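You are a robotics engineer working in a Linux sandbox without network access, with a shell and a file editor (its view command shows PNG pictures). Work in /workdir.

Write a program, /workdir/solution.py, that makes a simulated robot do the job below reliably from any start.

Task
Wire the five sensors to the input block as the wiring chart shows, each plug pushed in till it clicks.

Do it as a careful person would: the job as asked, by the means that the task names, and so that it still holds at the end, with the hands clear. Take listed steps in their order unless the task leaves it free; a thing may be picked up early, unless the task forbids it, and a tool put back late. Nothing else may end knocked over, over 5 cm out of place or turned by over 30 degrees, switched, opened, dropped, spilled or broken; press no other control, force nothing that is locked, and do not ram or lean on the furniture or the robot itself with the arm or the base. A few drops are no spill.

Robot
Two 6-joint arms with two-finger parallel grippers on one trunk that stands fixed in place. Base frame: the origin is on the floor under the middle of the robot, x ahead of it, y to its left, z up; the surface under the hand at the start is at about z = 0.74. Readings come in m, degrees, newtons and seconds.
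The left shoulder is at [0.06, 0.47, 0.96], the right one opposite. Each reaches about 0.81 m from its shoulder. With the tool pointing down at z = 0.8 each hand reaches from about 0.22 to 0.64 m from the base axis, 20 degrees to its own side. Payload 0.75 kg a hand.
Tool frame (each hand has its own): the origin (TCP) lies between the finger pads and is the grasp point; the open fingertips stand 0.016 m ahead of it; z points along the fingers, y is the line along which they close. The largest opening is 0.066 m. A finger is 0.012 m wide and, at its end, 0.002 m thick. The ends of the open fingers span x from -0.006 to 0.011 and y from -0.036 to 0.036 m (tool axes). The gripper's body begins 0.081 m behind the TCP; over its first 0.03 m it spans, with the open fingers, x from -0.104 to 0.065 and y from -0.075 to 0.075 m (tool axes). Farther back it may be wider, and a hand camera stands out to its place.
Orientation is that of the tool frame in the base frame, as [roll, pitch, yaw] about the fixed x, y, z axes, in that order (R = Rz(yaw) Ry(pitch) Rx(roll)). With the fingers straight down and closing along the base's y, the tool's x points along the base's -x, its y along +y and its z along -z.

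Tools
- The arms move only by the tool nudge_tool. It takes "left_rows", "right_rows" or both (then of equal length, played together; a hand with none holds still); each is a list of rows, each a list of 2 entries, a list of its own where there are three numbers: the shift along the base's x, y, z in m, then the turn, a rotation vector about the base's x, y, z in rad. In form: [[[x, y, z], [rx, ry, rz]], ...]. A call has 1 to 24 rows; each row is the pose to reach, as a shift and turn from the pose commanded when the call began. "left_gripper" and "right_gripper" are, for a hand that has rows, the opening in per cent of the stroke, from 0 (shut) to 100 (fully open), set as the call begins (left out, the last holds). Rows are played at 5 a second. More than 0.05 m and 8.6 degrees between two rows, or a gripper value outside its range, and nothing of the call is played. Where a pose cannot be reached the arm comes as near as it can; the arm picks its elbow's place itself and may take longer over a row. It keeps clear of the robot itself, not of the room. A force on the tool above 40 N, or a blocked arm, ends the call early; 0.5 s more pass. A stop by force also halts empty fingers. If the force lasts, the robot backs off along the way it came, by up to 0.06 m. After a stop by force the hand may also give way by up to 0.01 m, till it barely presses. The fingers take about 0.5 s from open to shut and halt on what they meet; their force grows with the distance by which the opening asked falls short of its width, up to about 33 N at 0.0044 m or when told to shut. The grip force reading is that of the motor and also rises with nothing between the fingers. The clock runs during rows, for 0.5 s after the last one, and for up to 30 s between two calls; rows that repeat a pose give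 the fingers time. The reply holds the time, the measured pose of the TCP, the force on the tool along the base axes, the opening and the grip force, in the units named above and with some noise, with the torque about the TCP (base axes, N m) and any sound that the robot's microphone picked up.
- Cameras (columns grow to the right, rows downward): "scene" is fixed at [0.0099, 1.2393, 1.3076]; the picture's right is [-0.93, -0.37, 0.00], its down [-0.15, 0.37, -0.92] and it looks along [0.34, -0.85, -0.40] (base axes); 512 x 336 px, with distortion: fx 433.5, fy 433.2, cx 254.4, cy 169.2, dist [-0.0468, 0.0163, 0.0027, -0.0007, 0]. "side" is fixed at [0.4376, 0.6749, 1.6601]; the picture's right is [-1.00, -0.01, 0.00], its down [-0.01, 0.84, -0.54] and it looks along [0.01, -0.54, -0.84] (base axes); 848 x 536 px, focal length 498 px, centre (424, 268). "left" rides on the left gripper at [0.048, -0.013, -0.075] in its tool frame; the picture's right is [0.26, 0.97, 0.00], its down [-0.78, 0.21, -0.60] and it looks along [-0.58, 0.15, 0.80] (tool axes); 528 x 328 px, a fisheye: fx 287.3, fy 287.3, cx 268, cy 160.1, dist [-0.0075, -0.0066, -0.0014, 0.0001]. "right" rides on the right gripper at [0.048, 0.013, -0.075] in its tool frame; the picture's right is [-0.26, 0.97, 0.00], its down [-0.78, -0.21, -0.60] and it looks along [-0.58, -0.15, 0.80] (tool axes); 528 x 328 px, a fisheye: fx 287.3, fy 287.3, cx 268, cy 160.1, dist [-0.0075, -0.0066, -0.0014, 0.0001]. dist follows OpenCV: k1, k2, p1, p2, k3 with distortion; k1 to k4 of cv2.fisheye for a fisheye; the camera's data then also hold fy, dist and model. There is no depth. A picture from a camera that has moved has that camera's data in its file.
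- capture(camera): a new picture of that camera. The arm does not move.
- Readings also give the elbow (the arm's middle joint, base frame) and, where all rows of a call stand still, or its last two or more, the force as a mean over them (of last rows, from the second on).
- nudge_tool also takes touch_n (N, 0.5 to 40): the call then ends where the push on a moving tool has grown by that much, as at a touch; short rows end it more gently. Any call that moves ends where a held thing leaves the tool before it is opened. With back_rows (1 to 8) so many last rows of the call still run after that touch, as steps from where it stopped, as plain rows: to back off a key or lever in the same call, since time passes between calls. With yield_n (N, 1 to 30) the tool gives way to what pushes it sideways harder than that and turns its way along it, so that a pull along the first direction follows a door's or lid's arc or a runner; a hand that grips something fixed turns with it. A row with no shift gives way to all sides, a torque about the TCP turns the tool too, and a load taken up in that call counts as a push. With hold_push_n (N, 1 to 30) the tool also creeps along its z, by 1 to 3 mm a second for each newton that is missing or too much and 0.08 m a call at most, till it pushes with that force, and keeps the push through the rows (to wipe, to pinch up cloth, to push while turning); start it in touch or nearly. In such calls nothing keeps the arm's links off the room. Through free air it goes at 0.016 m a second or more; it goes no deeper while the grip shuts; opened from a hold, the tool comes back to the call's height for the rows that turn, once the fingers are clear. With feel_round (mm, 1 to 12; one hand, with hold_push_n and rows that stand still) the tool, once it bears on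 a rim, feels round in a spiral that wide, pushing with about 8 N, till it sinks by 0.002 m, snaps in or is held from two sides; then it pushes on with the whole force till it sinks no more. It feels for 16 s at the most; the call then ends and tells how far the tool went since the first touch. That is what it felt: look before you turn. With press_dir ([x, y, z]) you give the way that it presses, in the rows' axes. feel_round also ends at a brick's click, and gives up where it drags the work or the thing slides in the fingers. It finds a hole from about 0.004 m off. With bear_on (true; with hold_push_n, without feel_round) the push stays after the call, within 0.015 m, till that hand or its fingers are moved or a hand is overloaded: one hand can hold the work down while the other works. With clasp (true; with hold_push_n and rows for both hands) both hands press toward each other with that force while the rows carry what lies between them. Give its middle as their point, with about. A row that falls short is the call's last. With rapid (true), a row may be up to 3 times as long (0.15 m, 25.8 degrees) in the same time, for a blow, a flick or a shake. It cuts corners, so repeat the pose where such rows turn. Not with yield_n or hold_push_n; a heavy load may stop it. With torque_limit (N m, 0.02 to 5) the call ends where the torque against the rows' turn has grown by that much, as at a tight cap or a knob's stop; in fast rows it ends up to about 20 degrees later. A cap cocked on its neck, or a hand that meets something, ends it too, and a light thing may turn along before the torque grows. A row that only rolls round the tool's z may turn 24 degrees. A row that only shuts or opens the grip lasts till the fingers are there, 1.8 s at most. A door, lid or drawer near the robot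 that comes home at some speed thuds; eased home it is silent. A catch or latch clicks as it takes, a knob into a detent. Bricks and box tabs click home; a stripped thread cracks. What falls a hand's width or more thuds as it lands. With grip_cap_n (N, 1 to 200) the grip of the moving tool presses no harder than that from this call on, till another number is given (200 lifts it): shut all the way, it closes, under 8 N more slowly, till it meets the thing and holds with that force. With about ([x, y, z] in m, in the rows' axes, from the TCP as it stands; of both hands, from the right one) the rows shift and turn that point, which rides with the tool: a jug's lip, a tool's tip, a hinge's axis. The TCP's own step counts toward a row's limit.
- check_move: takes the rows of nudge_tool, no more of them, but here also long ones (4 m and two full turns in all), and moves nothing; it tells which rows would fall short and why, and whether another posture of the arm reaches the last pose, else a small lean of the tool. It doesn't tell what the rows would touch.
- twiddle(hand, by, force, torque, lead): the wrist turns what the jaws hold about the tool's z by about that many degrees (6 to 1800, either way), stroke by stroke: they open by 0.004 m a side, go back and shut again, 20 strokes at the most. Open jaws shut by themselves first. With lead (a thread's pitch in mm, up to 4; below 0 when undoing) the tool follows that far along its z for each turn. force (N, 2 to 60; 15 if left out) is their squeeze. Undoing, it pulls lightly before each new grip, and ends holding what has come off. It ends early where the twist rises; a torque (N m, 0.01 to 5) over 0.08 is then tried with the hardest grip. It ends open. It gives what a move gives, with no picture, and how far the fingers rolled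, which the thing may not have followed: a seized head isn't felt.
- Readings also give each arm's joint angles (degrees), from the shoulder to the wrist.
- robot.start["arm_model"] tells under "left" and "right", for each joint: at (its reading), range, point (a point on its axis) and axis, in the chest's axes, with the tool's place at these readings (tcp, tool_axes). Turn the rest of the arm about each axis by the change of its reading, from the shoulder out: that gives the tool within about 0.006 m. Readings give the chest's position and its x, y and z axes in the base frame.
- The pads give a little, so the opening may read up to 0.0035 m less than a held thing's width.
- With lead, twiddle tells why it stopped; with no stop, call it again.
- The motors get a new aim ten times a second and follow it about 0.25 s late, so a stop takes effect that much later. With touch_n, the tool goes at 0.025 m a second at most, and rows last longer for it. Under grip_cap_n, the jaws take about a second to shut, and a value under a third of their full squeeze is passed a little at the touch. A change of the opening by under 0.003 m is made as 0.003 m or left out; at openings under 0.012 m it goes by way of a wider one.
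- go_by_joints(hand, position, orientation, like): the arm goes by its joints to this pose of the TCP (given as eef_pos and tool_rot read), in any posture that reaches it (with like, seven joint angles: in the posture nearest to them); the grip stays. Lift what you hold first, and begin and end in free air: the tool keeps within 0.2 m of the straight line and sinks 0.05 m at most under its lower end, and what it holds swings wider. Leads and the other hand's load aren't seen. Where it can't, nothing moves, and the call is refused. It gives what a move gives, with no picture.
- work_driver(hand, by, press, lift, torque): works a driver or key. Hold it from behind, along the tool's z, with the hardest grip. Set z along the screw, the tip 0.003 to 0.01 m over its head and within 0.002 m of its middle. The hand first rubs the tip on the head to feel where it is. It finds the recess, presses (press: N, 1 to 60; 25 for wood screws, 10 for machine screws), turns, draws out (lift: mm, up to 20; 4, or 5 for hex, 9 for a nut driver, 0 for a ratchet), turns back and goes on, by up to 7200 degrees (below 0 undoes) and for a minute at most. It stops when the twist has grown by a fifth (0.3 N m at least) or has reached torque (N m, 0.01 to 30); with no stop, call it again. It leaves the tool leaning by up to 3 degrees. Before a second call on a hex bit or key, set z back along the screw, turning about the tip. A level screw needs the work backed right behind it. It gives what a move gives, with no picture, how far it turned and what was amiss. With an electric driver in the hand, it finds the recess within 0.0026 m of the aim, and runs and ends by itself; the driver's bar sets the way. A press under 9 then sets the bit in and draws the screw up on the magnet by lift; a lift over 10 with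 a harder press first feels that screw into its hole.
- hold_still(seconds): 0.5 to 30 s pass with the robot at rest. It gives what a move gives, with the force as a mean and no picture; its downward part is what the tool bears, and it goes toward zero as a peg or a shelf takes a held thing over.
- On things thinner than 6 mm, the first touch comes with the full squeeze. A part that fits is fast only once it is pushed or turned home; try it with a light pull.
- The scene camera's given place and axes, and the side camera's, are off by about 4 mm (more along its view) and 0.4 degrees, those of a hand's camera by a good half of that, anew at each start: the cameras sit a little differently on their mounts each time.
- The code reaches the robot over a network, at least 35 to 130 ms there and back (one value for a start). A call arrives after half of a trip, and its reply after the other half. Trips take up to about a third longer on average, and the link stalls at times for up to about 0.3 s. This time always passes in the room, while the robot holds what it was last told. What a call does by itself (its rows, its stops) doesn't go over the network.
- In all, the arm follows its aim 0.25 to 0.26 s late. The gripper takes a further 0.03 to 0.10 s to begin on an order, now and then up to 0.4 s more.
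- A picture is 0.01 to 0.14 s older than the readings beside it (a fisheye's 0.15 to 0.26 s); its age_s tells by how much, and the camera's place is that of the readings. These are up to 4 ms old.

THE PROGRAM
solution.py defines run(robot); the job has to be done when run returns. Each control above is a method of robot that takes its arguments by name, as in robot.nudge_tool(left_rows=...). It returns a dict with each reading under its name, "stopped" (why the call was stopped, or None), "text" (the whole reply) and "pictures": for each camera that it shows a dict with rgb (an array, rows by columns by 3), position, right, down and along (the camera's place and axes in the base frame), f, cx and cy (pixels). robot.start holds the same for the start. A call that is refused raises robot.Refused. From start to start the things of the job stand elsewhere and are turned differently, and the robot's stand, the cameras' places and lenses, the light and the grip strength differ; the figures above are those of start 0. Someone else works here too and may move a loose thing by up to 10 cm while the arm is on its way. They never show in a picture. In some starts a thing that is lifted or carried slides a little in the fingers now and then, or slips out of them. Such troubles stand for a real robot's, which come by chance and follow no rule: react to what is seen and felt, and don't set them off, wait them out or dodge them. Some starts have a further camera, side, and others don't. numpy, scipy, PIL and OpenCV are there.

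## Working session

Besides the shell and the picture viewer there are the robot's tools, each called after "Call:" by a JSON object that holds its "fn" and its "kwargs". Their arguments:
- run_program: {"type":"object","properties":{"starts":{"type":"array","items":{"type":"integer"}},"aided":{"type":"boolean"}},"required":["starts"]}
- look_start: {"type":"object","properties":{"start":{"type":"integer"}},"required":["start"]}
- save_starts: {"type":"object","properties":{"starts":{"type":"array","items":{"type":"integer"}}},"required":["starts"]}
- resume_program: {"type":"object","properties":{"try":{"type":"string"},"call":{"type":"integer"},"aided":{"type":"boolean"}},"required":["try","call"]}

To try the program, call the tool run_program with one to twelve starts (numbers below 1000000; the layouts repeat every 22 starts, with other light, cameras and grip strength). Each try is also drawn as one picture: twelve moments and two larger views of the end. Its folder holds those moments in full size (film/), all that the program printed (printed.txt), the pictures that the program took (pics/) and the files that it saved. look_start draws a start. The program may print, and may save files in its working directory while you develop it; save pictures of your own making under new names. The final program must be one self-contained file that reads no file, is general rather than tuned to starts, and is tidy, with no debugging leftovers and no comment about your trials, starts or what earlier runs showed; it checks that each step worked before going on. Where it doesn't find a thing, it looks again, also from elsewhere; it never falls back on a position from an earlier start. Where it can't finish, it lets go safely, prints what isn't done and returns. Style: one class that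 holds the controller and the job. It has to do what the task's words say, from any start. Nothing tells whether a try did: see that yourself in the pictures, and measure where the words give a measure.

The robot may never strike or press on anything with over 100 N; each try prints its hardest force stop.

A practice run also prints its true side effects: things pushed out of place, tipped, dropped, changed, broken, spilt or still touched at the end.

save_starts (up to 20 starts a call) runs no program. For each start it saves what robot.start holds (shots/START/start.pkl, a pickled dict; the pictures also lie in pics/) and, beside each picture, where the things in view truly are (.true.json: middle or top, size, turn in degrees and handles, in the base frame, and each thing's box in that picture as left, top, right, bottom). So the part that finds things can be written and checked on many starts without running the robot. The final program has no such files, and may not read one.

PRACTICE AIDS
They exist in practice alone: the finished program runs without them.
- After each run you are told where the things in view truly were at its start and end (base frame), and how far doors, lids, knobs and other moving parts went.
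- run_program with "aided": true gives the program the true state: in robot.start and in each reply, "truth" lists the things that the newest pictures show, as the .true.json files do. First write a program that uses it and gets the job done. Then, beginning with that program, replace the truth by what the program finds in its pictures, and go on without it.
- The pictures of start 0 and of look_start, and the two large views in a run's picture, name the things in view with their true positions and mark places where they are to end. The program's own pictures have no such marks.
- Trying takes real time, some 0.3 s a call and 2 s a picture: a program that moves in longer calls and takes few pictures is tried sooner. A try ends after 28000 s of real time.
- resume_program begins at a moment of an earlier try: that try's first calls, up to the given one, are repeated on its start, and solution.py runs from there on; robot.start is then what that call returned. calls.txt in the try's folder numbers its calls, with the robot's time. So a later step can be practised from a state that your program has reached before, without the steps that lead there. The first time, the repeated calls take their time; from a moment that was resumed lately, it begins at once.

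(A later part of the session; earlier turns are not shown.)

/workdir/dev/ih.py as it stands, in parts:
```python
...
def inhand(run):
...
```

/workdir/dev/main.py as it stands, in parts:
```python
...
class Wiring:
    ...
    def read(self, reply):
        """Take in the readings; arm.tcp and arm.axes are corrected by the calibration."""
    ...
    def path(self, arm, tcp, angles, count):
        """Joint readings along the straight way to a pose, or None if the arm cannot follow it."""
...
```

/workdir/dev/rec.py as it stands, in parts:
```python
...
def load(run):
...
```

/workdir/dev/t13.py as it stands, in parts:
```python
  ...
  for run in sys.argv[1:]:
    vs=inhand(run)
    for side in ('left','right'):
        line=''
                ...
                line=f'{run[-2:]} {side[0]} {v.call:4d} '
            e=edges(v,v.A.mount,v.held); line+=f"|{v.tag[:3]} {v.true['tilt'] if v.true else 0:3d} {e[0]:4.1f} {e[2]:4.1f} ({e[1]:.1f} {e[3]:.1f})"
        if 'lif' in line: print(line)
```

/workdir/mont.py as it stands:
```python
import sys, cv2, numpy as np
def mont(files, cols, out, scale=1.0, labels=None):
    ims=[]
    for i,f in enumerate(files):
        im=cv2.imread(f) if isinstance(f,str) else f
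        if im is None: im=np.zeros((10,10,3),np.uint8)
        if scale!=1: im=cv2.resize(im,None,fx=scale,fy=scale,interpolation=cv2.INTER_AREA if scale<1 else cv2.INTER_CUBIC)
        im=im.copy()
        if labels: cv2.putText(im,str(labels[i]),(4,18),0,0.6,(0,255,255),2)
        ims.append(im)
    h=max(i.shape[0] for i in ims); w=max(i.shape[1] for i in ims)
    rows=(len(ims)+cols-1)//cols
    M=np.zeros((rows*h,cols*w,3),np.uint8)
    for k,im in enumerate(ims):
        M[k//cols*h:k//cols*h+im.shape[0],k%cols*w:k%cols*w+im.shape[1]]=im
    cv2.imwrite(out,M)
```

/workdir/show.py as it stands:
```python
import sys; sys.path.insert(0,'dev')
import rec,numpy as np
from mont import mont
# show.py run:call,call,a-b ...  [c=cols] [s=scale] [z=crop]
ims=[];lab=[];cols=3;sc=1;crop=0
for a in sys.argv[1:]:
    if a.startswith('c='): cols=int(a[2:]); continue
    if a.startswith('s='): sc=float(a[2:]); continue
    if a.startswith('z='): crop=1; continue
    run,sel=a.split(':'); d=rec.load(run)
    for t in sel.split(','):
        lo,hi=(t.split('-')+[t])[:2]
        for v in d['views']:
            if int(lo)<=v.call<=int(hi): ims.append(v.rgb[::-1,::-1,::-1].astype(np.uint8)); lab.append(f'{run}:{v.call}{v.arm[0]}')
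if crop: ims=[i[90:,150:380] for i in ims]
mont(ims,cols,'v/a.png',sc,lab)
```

```bash
cd /workdir; python - <<'E'
s=open('dev/t13.py').read()
s=s.replace("    vs=inhand(run)\n","    vs=inhand(run); d=rec.load(run)\n    for v in vs:\n        v0=[x for x in d['views'] if x.arm==v.arm][0]; v.seat,v.seat_axes=v0.seat,v0.seat_axes\n")
s=s.replace(" ({e[1]:.1f} {e[3]:.1f})","")
open('dev/t13.py','w').write(s)
E
python dev/t13.py 011_start{2,7,10} 013_start8 | awk 'NR%2==1'
```

```text
t2 l   65 |gra  90 -1.3 -2.1|lif  90 -0.8 -2.1|car  88 -1.3 -1.9|soc  90 -1.3 -1.9|fai 106 -9.1 -8.4
t2 l  414 |gra  90 -1.4 -2.0|lif  91 -1.6 -2.3|car  90 -1.6 -2.3|soc  91 -1.6 -2.3|sea  91 -2.1 -2.0
t2 r   51 |gra  90  0.9  0.6|lif  90  0.9  0.6|car  90  0.9  0.6|soc  91  0.9  0.6|fai 106 -2.6  0.9
t2 r  400 |gra  90  0.9  0.7|lif  90  0.9  0.7|car  89  0.9  0.7|soc  91  0.9  0.7|fai 105 -3.1  0.2
t7 l   82 |gra  90 -1.8 -2.5|lif  91 -1.8 -2.5|car  88 -1.8 -2.5|soc  90 -1.8 -2.5|sea  90 -3.8 -3.3
t7 l  268 |gra  90 -1.0 -1.3|lif  90 -1.0 -1.3|car  89 -1.0 -1.3|soc  90 -1.0 -1.3|sea  90 -3.7 -3.3
t7 l 1010 |gra  90 -0.8 -1.4|lif  90 -0.8 -1.4|car  90 -0.8 -1.4|soc  90 -1.0 -1.4|sea  90 -2.0 -1.6
t7 r  201 |gra  90 -0.6 -1.5|lif  90 -0.6 -1.5|car  88 -0.6 -1.2|soc  91 -0.8 -1.2|fai 104 -4.6 -2.0
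t7 r  440 |gra  90 -1.1 -2.3|lif  90 -1.1 -2.1|car  89 -1.4 -2.1|soc  90 -1.4 -2.1|sea  89 -5.4 -5.3
10 l   67 |gra  90 -2.9 -4.1|lif  90 -2.9 -4.1|car  87 -2.7 -4.1|soc  90 -2.7 -4.1|sea  88 -5.2 -6.1
10 l  171 |gra  90 -1.9 -2.9|lif  90 -1.9 -2.9|car  91 -2.7 -3.2|soc  93 -2.7 -3.2|sea  90 -2.7 -3.2
10 l  326 |gra  90  2.6 -5.1|lif  90 -2.9 -5.1|car  87 -2.9 -5.1|soc  90 -2.9 -5.1|sea  86 -4.4 -6.3
10 r  119 |gra  90  0.8  0.5|lif  90  0.8  0.5|car  91  0.3  0.5|soc  93  0.3  0.8|sea  90  0.3  0.5
10 r  223 |gra  90  1.0  0.5|lif  91  1.0  0.7|car  89  1.0  0.5|soc  91  1.0  0.5|sea  91  0.3  1.0
t8 l   65 |gra  90 -2.5 -3.0|lif  90 -2.5 -3.0|car  88 -2.5 -3.0|soc  90 -2.5 -3.0|sea  90 -2.5 -3.0
t8 l  187 |gra  90 -2.1 -3.0|lif  90 -1.8 -3.0|car  88 -2.1 -3.0|soc  90 -2.1 -3.0|sea  90 -2.1 -3.0
t8 l  310 |gra  90 -2.3 -3.3|lif  90 -2.3 -3.3|car  88 -2.6 -3.3|soc  90 -2.3 -3.3|sea  91 -2.6 -3.3
t8 r  112 |gra  90 -0.5 -2.1|lif  91 -0.5 -2.1|car  88 -0.7 -2.1|soc  90 -0.5 -2.1|sea  92 -1.0 -2.1
t8 r  248 |gra  90 -0.5 -1.8|lif  90 -0.5 -1.8|car  88 -0.5 -1.8|soc  90 -0.5 -1.8|sea  91 -0.7 -1.6
```

```bash
cd /workdir; cat > dev/pd.py <<'E'
import sys; sys.path.insert(0,'dev'); sys.path.insert(0,'.')
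from main import *; import rec
for run in sys.argv[1:]:
    d=rec.load(run); log=d['log']
    for v in d['views']:
        if getattr(v,'tag','')!='failed': continue
        h=v.arm; p=np.array(log[v.call+1][2][h+'_eef_pos'])
        out=[]
        for i in range(v.call,v.call+14):
            n,k,r=log[i]
            t=[t for t in (r.get('truth') or []) if t['name']=='sensor plug']
            if n=='capture' and k['camera']==h:
                t=sorted(t,key=lambda t:np.linalg.norm(np.array(t['centre'])-p))[:2]; out.append((i+1,[(x['centre'],x['yaw']) for x in t])); break
        print(run,h,v.call,p,log[v.call+1][2][h+'_tool_rot'][2],out)
E
python dev/pd.py 011_start{2,3,4,7,8}; python show.py 011_start8:96,98,151,153,206,208 c=3 s=1
```

```text
011_start2 left 77 [0.4383 0.3396 0.7632] 173.3 []
011_start2 right 87 [ 0.4137 -0.0063  0.7669] 178.1 [(97, [([0.418, 0.0, 0.749], -56.0), ([0.351, -0.147, 0.747], -176.0)])]
011_start2 left 271 [0.4973 0.4578 0.8122] 173.2 []
011_start2 right 280 [ 0.4142 -0.0501  0.7679] 178.3 [(289, [([0.434, -0.103, 0.747], -133.0), ([0.351, -0.147, 0.747], -176.0)])]
011_start2 right 434 [ 0.4145 -0.0884  0.7657] 178.2 [(443, [([0.414, -0.083, 0.747], 83.0), ([0.35, -0.147, 0.747], -174.0)])]
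011_start2 right 601 [ 0.4142 -0.132   0.7656] 179.0 [(610, [([0.413, -0.139, 0.747], -131.0), ([0.395, -0.092, 0.747], 171.0)])]
011_start3 left 130 [0.465  0.2923 0.7656] 177.1 []
011_start4 left 79 [0.4372 0.3095 0.7657] -179.5 []
011_start4 right 89 [ 0.4082 -0.0423  0.7652] 178.8 [(99, [([0.431, -0.156, 0.748], -144.0), ([0.354, -0.21, 0.747], -178.0)])]
011_start4 left 137 [0.4199 0.4028 0.77  ] 178.9 []
011_start4 left 204 [0.4403 0.2239 0.761 ] -179.1 []
011_start4 right 214 [ 0.4084 -0.1285  0.7642] 179.6 [(224, [([0.437, -0.177, 0.747], -132.0), ([0.354, -0.21, 0.747], -178.0)])]
011_start4 right 382 [ 0.4017 -0.1687  0.764 ] 177.8 [(391, [([0.354, -0.21, 0.747], -178.0), ([0.437, -0.245, 0.747], 24.0)])]
011_start7 right 102 [ 0.4152 -0.0075  0.7672] -178.8 [(111, [([0.41, -0.004, 0.752], -23.0), ([0.462, -0.048, 0.747], 180.0)])]
011_start7 right 241 [ 0.4151 -0.0491  0.7652] -177.3 [(250, [([0.42, -0.052, 0.748], -100.0), ([0.346, 0.028, 0.75], 57.0)])]
011_start8 right 85 [ 0.468  -0.0515  0.7703] 174.3 [(94, [([0.464, -0.055, 0.751], -85.0), ([0.494, -0.226, 0.746], 12.0)])]
011_start8 right 140 [ 0.46   -0.0904  0.7674] 178.0 [(149, [([0.462, -0.114, 0.747], 60.0), ([0.416, -0.037, 0.749], -41.0)])]
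011_start8 right 195 [ 0.468  -0.1268  0.7709] -179.4 [(204, [([0.459, -0.115, 0.747], 47.0), ([0.509, -0.191, 0.748], -100.0)])]
```

View /workdir/runs/011_start8/film.png

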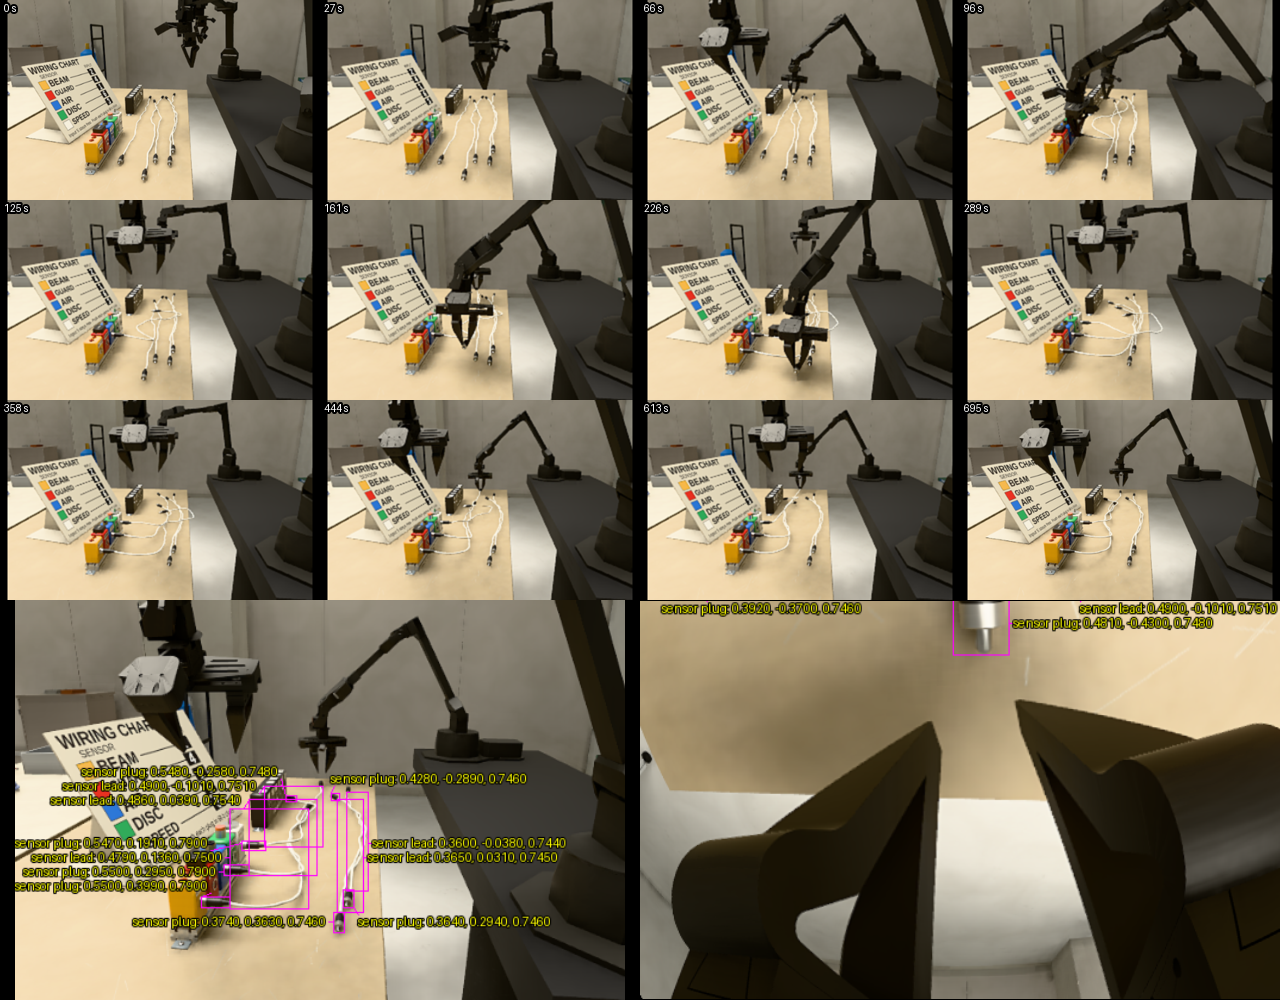

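```bash
cd /workdir; python - <<'E'
import json,glob,collections,numpy as np
for s in range(22):
    things={}; pl=[]
    for f in glob.glob(f'shots/{s}/pics/*.true.json'):
        j=json.load(open(f)); j=j if isinstance(j,list) else j.get('things',j)
        for t in j:
            c=t.get('centre') or t.get('top') or t.get('middle')
            if t['name']=='sensor plug': pl.append(c)
            elif t['name'] not in('sensor lead','wiring chart'): things[t['name']]=(c,t.get('size'))
    pl=np.array(pl); print(s,'plug x',pl[:,0].min(),pl[:,0].max(),'y',pl[:,1].min(),pl[:,1].max(),things)
E
```

```text
0 plug x 0.34 0.526 y -0.316 0.498 {}
1 plug x 0.236 0.448 y -0.28 0.529 {}
2 plug x 0.278 0.404 y -0.344 0.522 {}
3 plug x 0.339 0.532 y -0.405 0.387 {}
4 plug x 0.297 0.476 y -0.367 0.46 {}
5 plug x 0.254 0.441 y -0.421 0.397 {}
6 plug x 0.309 0.498 y -0.329 0.491 {}
7 plug x 0.298 0.478 y -0.318 0.504 {}
8 plug x 0.367 0.529 y -0.374 0.436 {}
9 plug x 0.219 0.488 y -0.527 0.317 {}
10 plug x 0.317 0.477 y -0.439 0.418 {}
11 plug x 0.343 0.527 y -0.408 0.378 {}
12 plug x 0.315 0.457 y -0.316 0.499 {}
13 plug x 0.305 0.481 y -0.272 0.587 {}
14 plug x 0.335 0.539 y -0.327 0.442 {}
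15 plug x 0.302 0.48 y -0.471 0.457 {}
16 plug x 0.285 0.498 y -0.353 0.454 {}
17 plug x 0.247 0.436 y -0.34 0.48 {}
18 plug x 0.334 0.551 y -0.52 0.362 {}
19 plug x 0.341 0.533 y -0.365 0.394 {}
20 plug x 0.374 0.532 y -0.3 0.518 {}
21 plug x 0.401 0.601 y -0.236 0.561 {}
```

```bash
cd /workdir && wc -l dev/main.py && sed -n 1,420p dev/main.py
```

```text
986 dev/main.py
"""Wire five sensors to an input block as the wiring chart shows."""
from itertools import product
from types import SimpleNamespace as Record

import cv2
import numpy as np
from scipy.ndimage import binary_fill_holes, distance_transform_edt, map_coordinates
from scipy.optimize import least_squares, linear_sum_assignment, minimize
from scipy.spatial.transform import Rotation

# Lengths are in m, angles in rad.
DEG = np.pi / 180
TABLE = 0.74
SOCKET_Z = TABLE + 0.0485
PLUG_Z = TABLE + 0.007
SENSORS = {'BEAM': (190, 145, 30), 'GUARD': (165, 35, 25), 'AIR': (25, 80, 170),
           'DISC': (25, 130, 60), 'SPEED': (185, 180, 165)}
BEIGE = np.array([185., 160., 120.])
SLOTS = {'rail': (np.arange(5) - 2) * 0.052, 'block': (np.arange(6) - 2.5) * 0.042}
LABEL_V, RING_W = 0.0226, 0.0014
# Half width, front, back and top of the boxes that a device fills.
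BOXES = {'rail': [(0.125, 0, 0.04, 0.085), (0.12, 0.005, 0.035, 0.105), (0.145, -0.002, 0.042, 0.02)],
         'block': [(0.127, 0, 0.038, 0.085)]}
CHART_LEAN, CHART_SWATCH, CHART_NUMBER = 30 * DEG, -0.166, 0.128
CHART_ROWS = 0.2215 - 0.0408 * np.arange(5)
DIGIT_RATIO = 0.44
# Rear, front, radius and lightness of a plug's cable, boot, body, collar and pin.
PLUG_PARTS = [(-0.05, -0.025, 0.0025, 0.9), (-0.025, -0.015, 0.0037, 0.25), (-0.015, 0.0075, 0.0068, 0.2),
              (0.0075, 0.016, 0.0062, 0.7), (0.016, 0.0245, 0.0025, 0.7)]
CELL = 0.001

DOWN = np.diag([-1., 1., -1.])
JOINTS = [0, 1, 3, 4, 5, 6]
DEAD_BAND = np.array([0.1, 0.62, 0.38, 0.1, 0.2, 0.08]) * DEG
STIFFNESS = np.array([75., 200., 260., 50., 113., 12.])
TIP = np.array([0.0036, 0, 0.016])
STROKE = 0.066
STAND_FRONT, STAND_TOP = 0.205, 0.86
SEATED = 0.017
CARRY_Z = TABLE + 0.075
TUG = 0.03


# ---------------------------------------------------------------- geometry

def spin(vector):
    return cv2.Rodrigues(np.asarray(vector, float))[0]


def turn_between(start, end):
    return Rotation.from_matrix(end @ start.T).as_rotvec()


def wrap(angle):
    return (angle + np.pi) % (2 * np.pi) - np.pi


def heading(yaw):
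    return np.array([np.cos(yaw), np.sin(yaw), 0.])


def attitude(yaw, tilt, roll):
    """Tool axes: the camera faces along yaw, tilt swings the fingers ahead, roll to the left."""
    return Rotation.from_euler('ZXY', [yaw, roll, -tilt]).as_matrix() @ DOWN


def angles_of(axes):
    yaw, roll, tilt = Rotation.from_matrix(axes @ DOWN).as_euler('ZXY')
    return np.array([yaw, -tilt, roll])


def square_up(matrix):
    u, _, vt = np.linalg.svd(np.asarray(matrix, float))
    return u @ vt


def forward(model, q):
    """TCP, tool axes and Jacobian at the joint angles q."""
    axes, shift, lines, points = np.eye(3), np.zeros(3), [], []
    for line, point, angle in zip(model.lines, model.points, q - model.q):
        lines.append(axes @ line)
        points.append(axes @ point + shift)
        step = spin(line * angle)
        shift = shift + axes @ (point - step @ point)
        axes = axes @ step
    tcp, lines = axes @ model.tcp + shift, np.array(lines)
    return tcp, axes @ model.axes, np.vstack([np.cross(lines, tcp - points).T, lines.T])


def inverse(model, tcp, axes, q):
    """Joint angles near q for a pose, or None if it is out of reach."""
    for _ in range(25):
        at, has, jacobian = forward(model, q)
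        error = np.r_[tcp - at, turn_between(has, axes)]
        if np.abs(error).max() < 2e-5:
            return q if np.all((q > model.low) & (q < model.high)) else None
        step = np.linalg.solve(jacobian.T @ jacobian + 1e-6 * np.eye(6), jacobian.T @ error)
        q = q + step * min(1, 0.3 / np.abs(step).max())
    return None


def on_face(face, u, v, w=0.):
    """Points of a device's face (x, y, yaw): u to the right, v above the sockets, w inward."""
    x, y, yaw = face
    u, v, w = np.broadcast_arrays(u, v, w)
    return np.stack([x + u * np.sin(yaw) + w * np.cos(yaw),
                     y - u * np.cos(yaw) + w * np.sin(yaw), SOCKET_Z + v], -1)


def on_chart(foot, u, v):
    """Points of the chart, which leans back from its foot (x, y, yaw): u to the right, v up the sheet."""
    return on_face(foot, u, TABLE - SOCKET_Z + v * np.cos(CHART_LEAN), v * np.sin(CHART_LEAN))


# ---------------------------------------------------------------- pictures

def project(view, points):
    """Pixels of points in a hand camera's fisheye picture."""
    local = (np.asarray(points, float) - view.place) @ view.axes
    radius = np.hypot(local[..., 0], local[..., 1]) + 1e-12
    angle = np.arctan2(radius, local[..., 2])
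    scale = view.f * angle * np.polyval(view.lens, np.minimum(angle, 1.3) ** 2) / radius
    return view.centre + local[..., :2] * scale[..., None]


def sample(view, image, points):
    """The image's values at a grid of points, and where the camera has a free sight of them."""
    pixels = project(view, points).astype(np.float32)
    return (cv2.remap(image, pixels, None, cv2.INTER_CUBIC),
            cv2.remap(view.free, pixels, None, cv2.INTER_NEAREST) > 0)


def grey(rgb):
    return rgb.mean(-1)


def vividness(rgb):
    return rgb.max(-1) - rgb.min(-1)


def hue(rgb, reference):
    ratio = np.log((np.maximum(rgb, 0) + 12) / (reference + 12)).astype(np.float32)
    return ratio[..., ::2] - ratio[..., 1:2]


def mosaic(views, images, points):
    """The mean of several pictures at a grid of points, and where any of them has a free sight."""
    samples = [sample(view, image, points) for view, image in zip(views, images)]
    count = np.sum([seen for _, seen in samples], 0, dtype=np.float32)
    total = np.sum([np.atleast_3d(patch) * seen[..., None] for patch, seen in samples], 0)
    return total / np.maximum(count, 1)[..., None], count > 0


def best_match(image, seen, pattern):
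    """Correlation, column and row (to a fraction of a pixel) of the pattern's best place in what is seen."""
    image, pattern, seen = np.atleast_3d(image), np.atleast_3d(pattern), seen.astype(np.float32)
    slide = lambda a, b: cv2.matchTemplate(np.ascontiguousarray(a), np.ascontiguousarray(b), cv2.TM_CCORR)
    box = np.ones(pattern.shape[:2], np.float32)
    count = np.maximum(slide(seen, box), 1)
    both = spread = own = 0
    for a, b in zip(np.moveaxis(image, -1, 0), np.moveaxis(pattern, -1, 0)):
        a, b = (a - a.mean()) * seen, b - b.mean()
        sum_a, sum_b = slide(a, box), slide(seen, b)
        both = both + slide(a, b) - sum_a * sum_b / count
        spread = spread + slide(a * a, box) - sum_a ** 2 / count
        own = own + slide(seen, b * b) - sum_b ** 2 / count
    scores = both / np.sqrt(np.maximum(spread * own, 1e-6)) * np.clip(2 * count / box.size - 0.6, 0, 1)
    _, score, _, (j, i) = cv2.minMaxLoc(scores)
    if not (0 < i < scores.shape[0] - 1 and 0 < j < scores.shape[1] - 1):
        return -1, j, i
    top = lambda a, b, c: 0.5 * (a - c) / min(a - 2 * b + c, -1e-9)
    return score, j + top(*scores[i, j - 1:j + 2]), i + top(*scores[i - 1:i + 2, j])


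def grid(half_width, half_height, step):
    """Coordinates, to the right and upward, of the pixels of a patch about its middle."""
    n, m = round(half_width / step), round(half_height / step)
    return np.meshgrid(np.arange(-n, n + 1) * step, np.arange(m, -m - 1, -1) * step)


def render(painter, u, v, step):
    """A painter's picture on a grid, with smooth edges."""
    thirds = (-step / 3, 0, step / 3)
    return np.mean([painter(u + a, v + b) for a in thirds for b in thirds], 0).astype(np.float32)


def paint_face(kind, u, v):
    image = np.empty(u.shape + (3,))
    image[:] = BEIGE
    if kind == 'block':
        image[(abs(u) < 0.127) & (v > -0.048)] = 35
    for index, slot in enumerate(SLOTS[kind]):
        across, radius = abs(u - slot), np.hypot(u - slot, v)
        if kind == 'block':
            image[(across < 0.01025) & (abs(v - LABEL_V) < 0.00825)] = 150
        else:
            image[(across < 0.020) & (v > -0.027)] = list(SENSORS.values())[index]
            image[(across < 0.0177) & (abs(v - LABEL_V) < 0.0065)] = 150
            image[radius < 0.0033] = 40
        image[(radius > 0.0075) & (radius < 0.0097)] = 170
    return image


def find_face(view, kind, y):
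    """Search a picture for a device near y. Gives the score and the face (x, y, yaw)."""
    step, drop = 0.003, -0.009
    u, v = grid(0.141, 0.045, step)
    pattern = cv2.GaussianBlur(render(lambda a, b: paint_face(kind, a, b), u, v + drop, step), (0, 0), 0.6)
    table = np.median(view.rgb[view.free > 0], 0)
    if kind == 'rail':
        image, pattern = hue(view.rgb, table), hue(pattern, BEIGE)
    else:
        image, pattern = grey(view.rgb), grey(pattern)
    wide, high = grid(0.42, 0.069, step)
    best = (-1, None)
    for x in np.arange(0.40, 0.72, 0.025):
        for yaw in np.arange(-16, 17, 4) * DEG:
            score, j, i = best_match(*sample(view, image, on_face((x, y, yaw), wide, high + drop)), pattern)
            if score > best[0]:
                middle = on_face((x, y, yaw), wide[0, 0] + j * step - u[0, 0], high[0, 0] - i * step - v[0, 0])
                ray = middle - view.place
                middle = view.place + ray * (SOCKET_Z - view.place[2]) / ray[2]
                best = (score, np.array([middle[0], middle[1], yaw]))
    return best


def face_marks(view, kind, face, reach):
    """Socket rings and labels seen within reach of their expected places, as (u, v, w, column, row)."""
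    step, marks = 0.0005, []
    for index, slot in enumerate(SLOTS[kind]):
        white = kind == 'rail' and index == 4
        channel = grey if kind == 'block' or white else vividness
        label = (LABEL_V, 0, 0.0145 if kind == 'block' else 0.0195, 0.010)
        for v0, w0, width, height in [(0, 0, 0.007, 0.007)] if white else [(0, -RING_W, 0.013, 0.013), label]:
            corner = project(view, on_face(face, slot + np.array([0, step, 0]), v0 + np.array([0, 0, step]), w0))
            across, down = np.linalg.norm(corner[1:] - corner[0], axis=1)
            wide, high = grid(width + reach, height + reach, step)
            patch, seen = sample(view, view.rgb, on_face(face, slot + wide, v0 + high, w0))
            if min(across, down) < 0.2 or seen.mean() < 0.3:
                continue
            u, v = grid(width, height, step)
            pattern = channel(render(lambda a, b: paint_face(kind, a, b), slot + u, v0 + v, step))
            pattern = cv2.GaussianBlur(pattern, (0, 0), 0.7 / across, sigmaY=0.7 / down)
            score, j, i = best_match(channel(patch), seen, pattern)
            if score > 0.55 and seen[int(i):int(i) + u.shape[0], int(j):int(j) + u.shape[1]].mean() > 0.95:
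                found = on_face(face, slot + wide[0, 0] + j * step - u[0, 0], v0 + high[0, 0] - i * step - v[0, 0], w0)
                marks.append([slot, v0, w0, *project(view, found)])
    return np.array(marks).reshape(-1, 5)


def paint_chart(u, v):
    image = np.full(u.shape + (3,), 200.)
    for row, colour in zip(CHART_ROWS, SENSORS.values()):
        image[(abs(v - row) < 0.0165) & (abs(u - CHART_SWATCH) < 0.0165)] = 110
        image[(abs(v - row) < 0.011) & (abs(u + 0.098) < 0.042)] = 130
        image[(abs(v - row) < 0.0165) & (abs(u - CHART_NUMBER) < 0.0235)] = 30
        image[(abs(v - row) < 0.012) & (abs(u - CHART_NUMBER) < 0.007)] = 120
    return image


def find_chart(views):
    """Search pictures for the chart. Gives the score and the middle of its foot as (x, y, yaw)."""
    step, rise = 0.005, CHART_ROWS.mean()
    u, v = grid(0.19, 0.11, step)
    pattern = cv2.GaussianBlur(grey(render(paint_chart, u, v + rise, step)), (0, 0), 0.6)
    images = [cv2.GaussianBlur(view.rgb.min(-1), (0, 0), 1) for view in views]
    wide, high = grid(0.52, 0.125, step)
    best = (-1, None)
    for x in np.arange(0.48, 0.88, 0.016):
        for yaw in np.arange(-36, 37, 6) * DEG:
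            foot = (x, views[0].place[1], yaw)
            score, j, i = best_match(*mosaic(views, images, on_chart(foot, wide, high + rise)), pattern)
            if score > best[0]:
                best = (score, np.r_[on_chart(foot, wide[0, 0] + j * step - u[0, 0], 0)[:2], yaw])

    def misfit(foot):
        patch, seen = mosaic(views, images, on_chart(foot, u, v + rise))
        return -np.corrcoef(patch[seen, 0], pattern[seen])[0, 1]

    if best[1] is None:
        return best
    fit = minimize(misfit, best[1], method='Nelder-Mead', options=dict(
        initial_simplex=best[1] + np.diag([0.01, 0.005, 0.05, 0])[:, :3], xatol=3e-4, fatol=1e-3))
    return -fit.fun, fit.x


def read_chart(views, foot, digits):
    """The input's index for each sensor's index, or None where a row is not legible."""
    step, hues, scores = 0.001, [], []
    for row in CHART_ROWS:
        u, v = grid(0.008, 0.008, step)
        colours = [mosaic(views, [view.rgb for view in views], on_chart(foot, u + shift, v + row + 0.004))
                   for shift in (CHART_SWATCH, 0.03)]
        if not all(seen.any() for _, seen in colours):
            return None
        hues.append(hue(*[np.median(patch[seen], 0) for patch, seen in colours]))
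        u, v = grid(0.02, 0.022, step)
        patches = [sample(view, grey(view.rgb), on_chart(foot, u + CHART_NUMBER, v + row)) for view in views]
        scores.append([max(best_match(*patch, -digit)[0] for patch in patches) for digit in digits])
    known = hue(np.array(list(SENSORS.values())), np.full(3, 180))
    _, rows = linear_sum_assignment(np.linalg.norm(known[:, None] - hues, axis=-1))
    scores = np.array(scores)[rows]
    second, first = np.sort(scores)[:, -2:].T
    inputs = scores.argmax(1)
    print(first.round(2), (first - second).round(2), rows)
    return inputs if len(set(inputs)) == 5 and first.min() > 0.6 and (first - second).min() > 0.03 else None


def block_digits(views, face):
    """The numbers over the block's inputs, at the size of those on the chart."""
    u, v = grid(0.011, 0.015, 0.001)
    digits = []
    for slot in SLOTS['block']:
        points = on_face(face, slot + u * DIGIT_RATIO, LABEL_V + v * DIGIT_RATIO)
        sights = [(*sample(view, grey(view.rgb), points), np.linalg.norm(view.place - points[0, 0])) for view in views]
        patch = min(sights, key=lambda sight: sight[2] - 10 * sight[1].mean())[0]
        digits.append(cv2.GaussianBlur(patch, (0, 0), 0.7))
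    return digits


def solid(face, box, spacing=0.02):
    """Points all over a box (half width, front, back, top above the table) that stands at a face."""
    half, front, back, top = box
    u = np.linspace(-half, half, int(2 * half / spacing) + 2)
    return on_face(face, *np.meshgrid(u, TABLE - SOCKET_Z + np.array([0, top]), [front, back])).reshape(-1, 3)


def top_view(view, faces, centre, reach):
    """The table within reach (along x and y) of centre as a map with 1 mm cells.

    Its tones are lightness and warmth, both 1 on the bare top; clutter marks what lies on it.
    """
    free = view.free.copy()
    for kind, face in faces.items():
        for box in BOXES[kind]:
            cv2.fillConvexPoly(free, cv2.convexHull(project(view, solid(face, box)).round().astype(np.int32)), 0)
    u, v = grid(*reach, CELL)
    points = np.dstack([centre[0] + u, centre[1] - v, 0 * u + PLUG_Z])
    rgb, seen = sample(Record(**{**vars(view), 'free': free}), view.rgb, points)
    colours = rgb[seen] if seen.any() else rgb.reshape(-1, 3)
    warm = colours[:, 0] - colours[:, 2]
    table = np.median(colours[warm >= np.percentile(warm, 45)], 0) + 1
    rgb = rgb / table
    light = np.minimum(grey(rgb), 1.15)
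    pale = np.clip((rgb[..., 2] - rgb[..., 0]) / (0.27 * np.maximum(light, 0.3)), 0, 1)
    matt = cv2.morphologyEx(light, cv2.MORPH_OPEN, np.ones((5, 5), np.uint8))
    bare = (1 - pale) * np.clip((light - 0.3) / 0.25, 0, 1)
    return Record(tones=np.dstack([matt, bare]).astype(np.float32), seen=seen, origin=points[0, 0, :2], camera=view.place)


def read_map(top, image, poses, u, v):
    """A top view's values at u ahead and v to the left of each pose (x, y, yaw)."""
    x, y, yaw = np.reshape(poses, (-1, 3)).T[..., None]
    u, v = u.ravel(), v.ravel()
    cells = (np.dstack([x + u * np.cos(yaw) - v * np.sin(yaw), y + u * np.sin(yaw) + v * np.cos(yaw)])
             - top.origin) / CELL
    return cv2.remap(image.astype(np.float32), cells.astype(np.float32), None, cv2.INTER_LINEAR)


def paint_plug(u, v):
    """Tones of a plug that points along u."""
    tones = np.ones(u.shape + (2,)) * (0.85, 1)
    for rear, front, radius, light in PLUG_PARTS:
        tones[(u > rear) & (u <= front) & (abs(v) < radius)] = (light, 0)
    return tones


def plug_matcher(top, step):
    """A function that tells how well plugs lying at poses (x, y, yaw) fit a top view."""
    u, v = grid(0.033, 0.0105, step)
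    u, share = u - 0.003, np.array([1, 0.5])
    pattern = render(paint_plug, u, v, max(step, 0.002)).reshape(1, -1, 2)
    image = np.dstack([top.tones, top.seen]).astype(np.float32)

    def match(poses):
        patch = read_map(top, image, poses, u, v)
        seen = patch[..., 2:] > 0.99
        weight = seen / np.maximum(seen.sum(1, keepdims=True), 1)
        a, b = [c - (c * weight).sum(1, keepdims=True) for c in (patch[..., :2], pattern)]
        total = lambda c: (c * weight * share).sum((1, 2))
        return total(a * b) / np.sqrt(total(a * a) * total(b * b) + 1e-6) * np.clip(2.5 * seen.mean((1, 2)) - 1.1, 0, 1)

    return match


def find_plugs(top):
    """Plugs lying in a top view, best first."""
    dark = ((top.tones[..., 0] < 0.55) & top.seen).astype(np.float32)
    spots = (cv2.blur(dark, (5, 5)) > 0.8) & (cv2.blur(dark + ~top.seen * np.float32(0.5), (51, 51)) < 0.55)
    spots = top.origin + np.argwhere(spots[::3, ::3])[:, ::-1] * 3 * CELL
    rough, fine, yaws = plug_matcher(top, 0.003), plug_matcher(top, 0.001), np.arange(0, 360, 10) * DEG
    guesses = []
    for spot in spots[:2000]:
        poses = np.c_[spot + 0.004 * np.c_[np.cos(yaws), np.sin(yaws)], yaws]
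        scores = rough(poses)
        guesses.append((scores.max(), poses[scores.argmax()]))
    plugs, tried = [], []
    for score, pose in sorted(guesses, key=lambda guess: -guess[0]):
        if score < 0.45 or any(np.linalg.norm((pose - other)[:2]) < 0.008 and abs(wrap(pose - other)[2]) < 0.5
                               for other in tried):
            continue
        tried.append(pose)
        fit = minimize(lambda p: -fine(p)[0], pose, method='Nelder-Mead', options=dict(
            initial_simplex=pose + np.diag([0.002, 0.002, 0.1, 0])[:, :3], xatol=1e-4, fatol=1e-3))
        if -fit.fun > 0.62:
            plugs.append(Record(place=np.r_[fit.x[:2], PLUG_Z], yaw=wrap(fit.x[2]), score=-fit.fun, top=top))
    return distinct(plugs)


def distinct(plugs):
    """The best of each group of finds that claim the same plug body."""
    kept = []
    for plug in sorted(plugs, key=lambda plug: -plug.score):
        body = plug.place + np.outer([-0.012, -0.004, 0.004], heading(plug.yaw))
        if all(np.linalg.norm(body[:, None] - other, axis=-1).min() > 0.009 for _, other in kept):
            kept.append((plug, body))
    return [plug for plug, _ in kept]


def finger_room(plug):
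```

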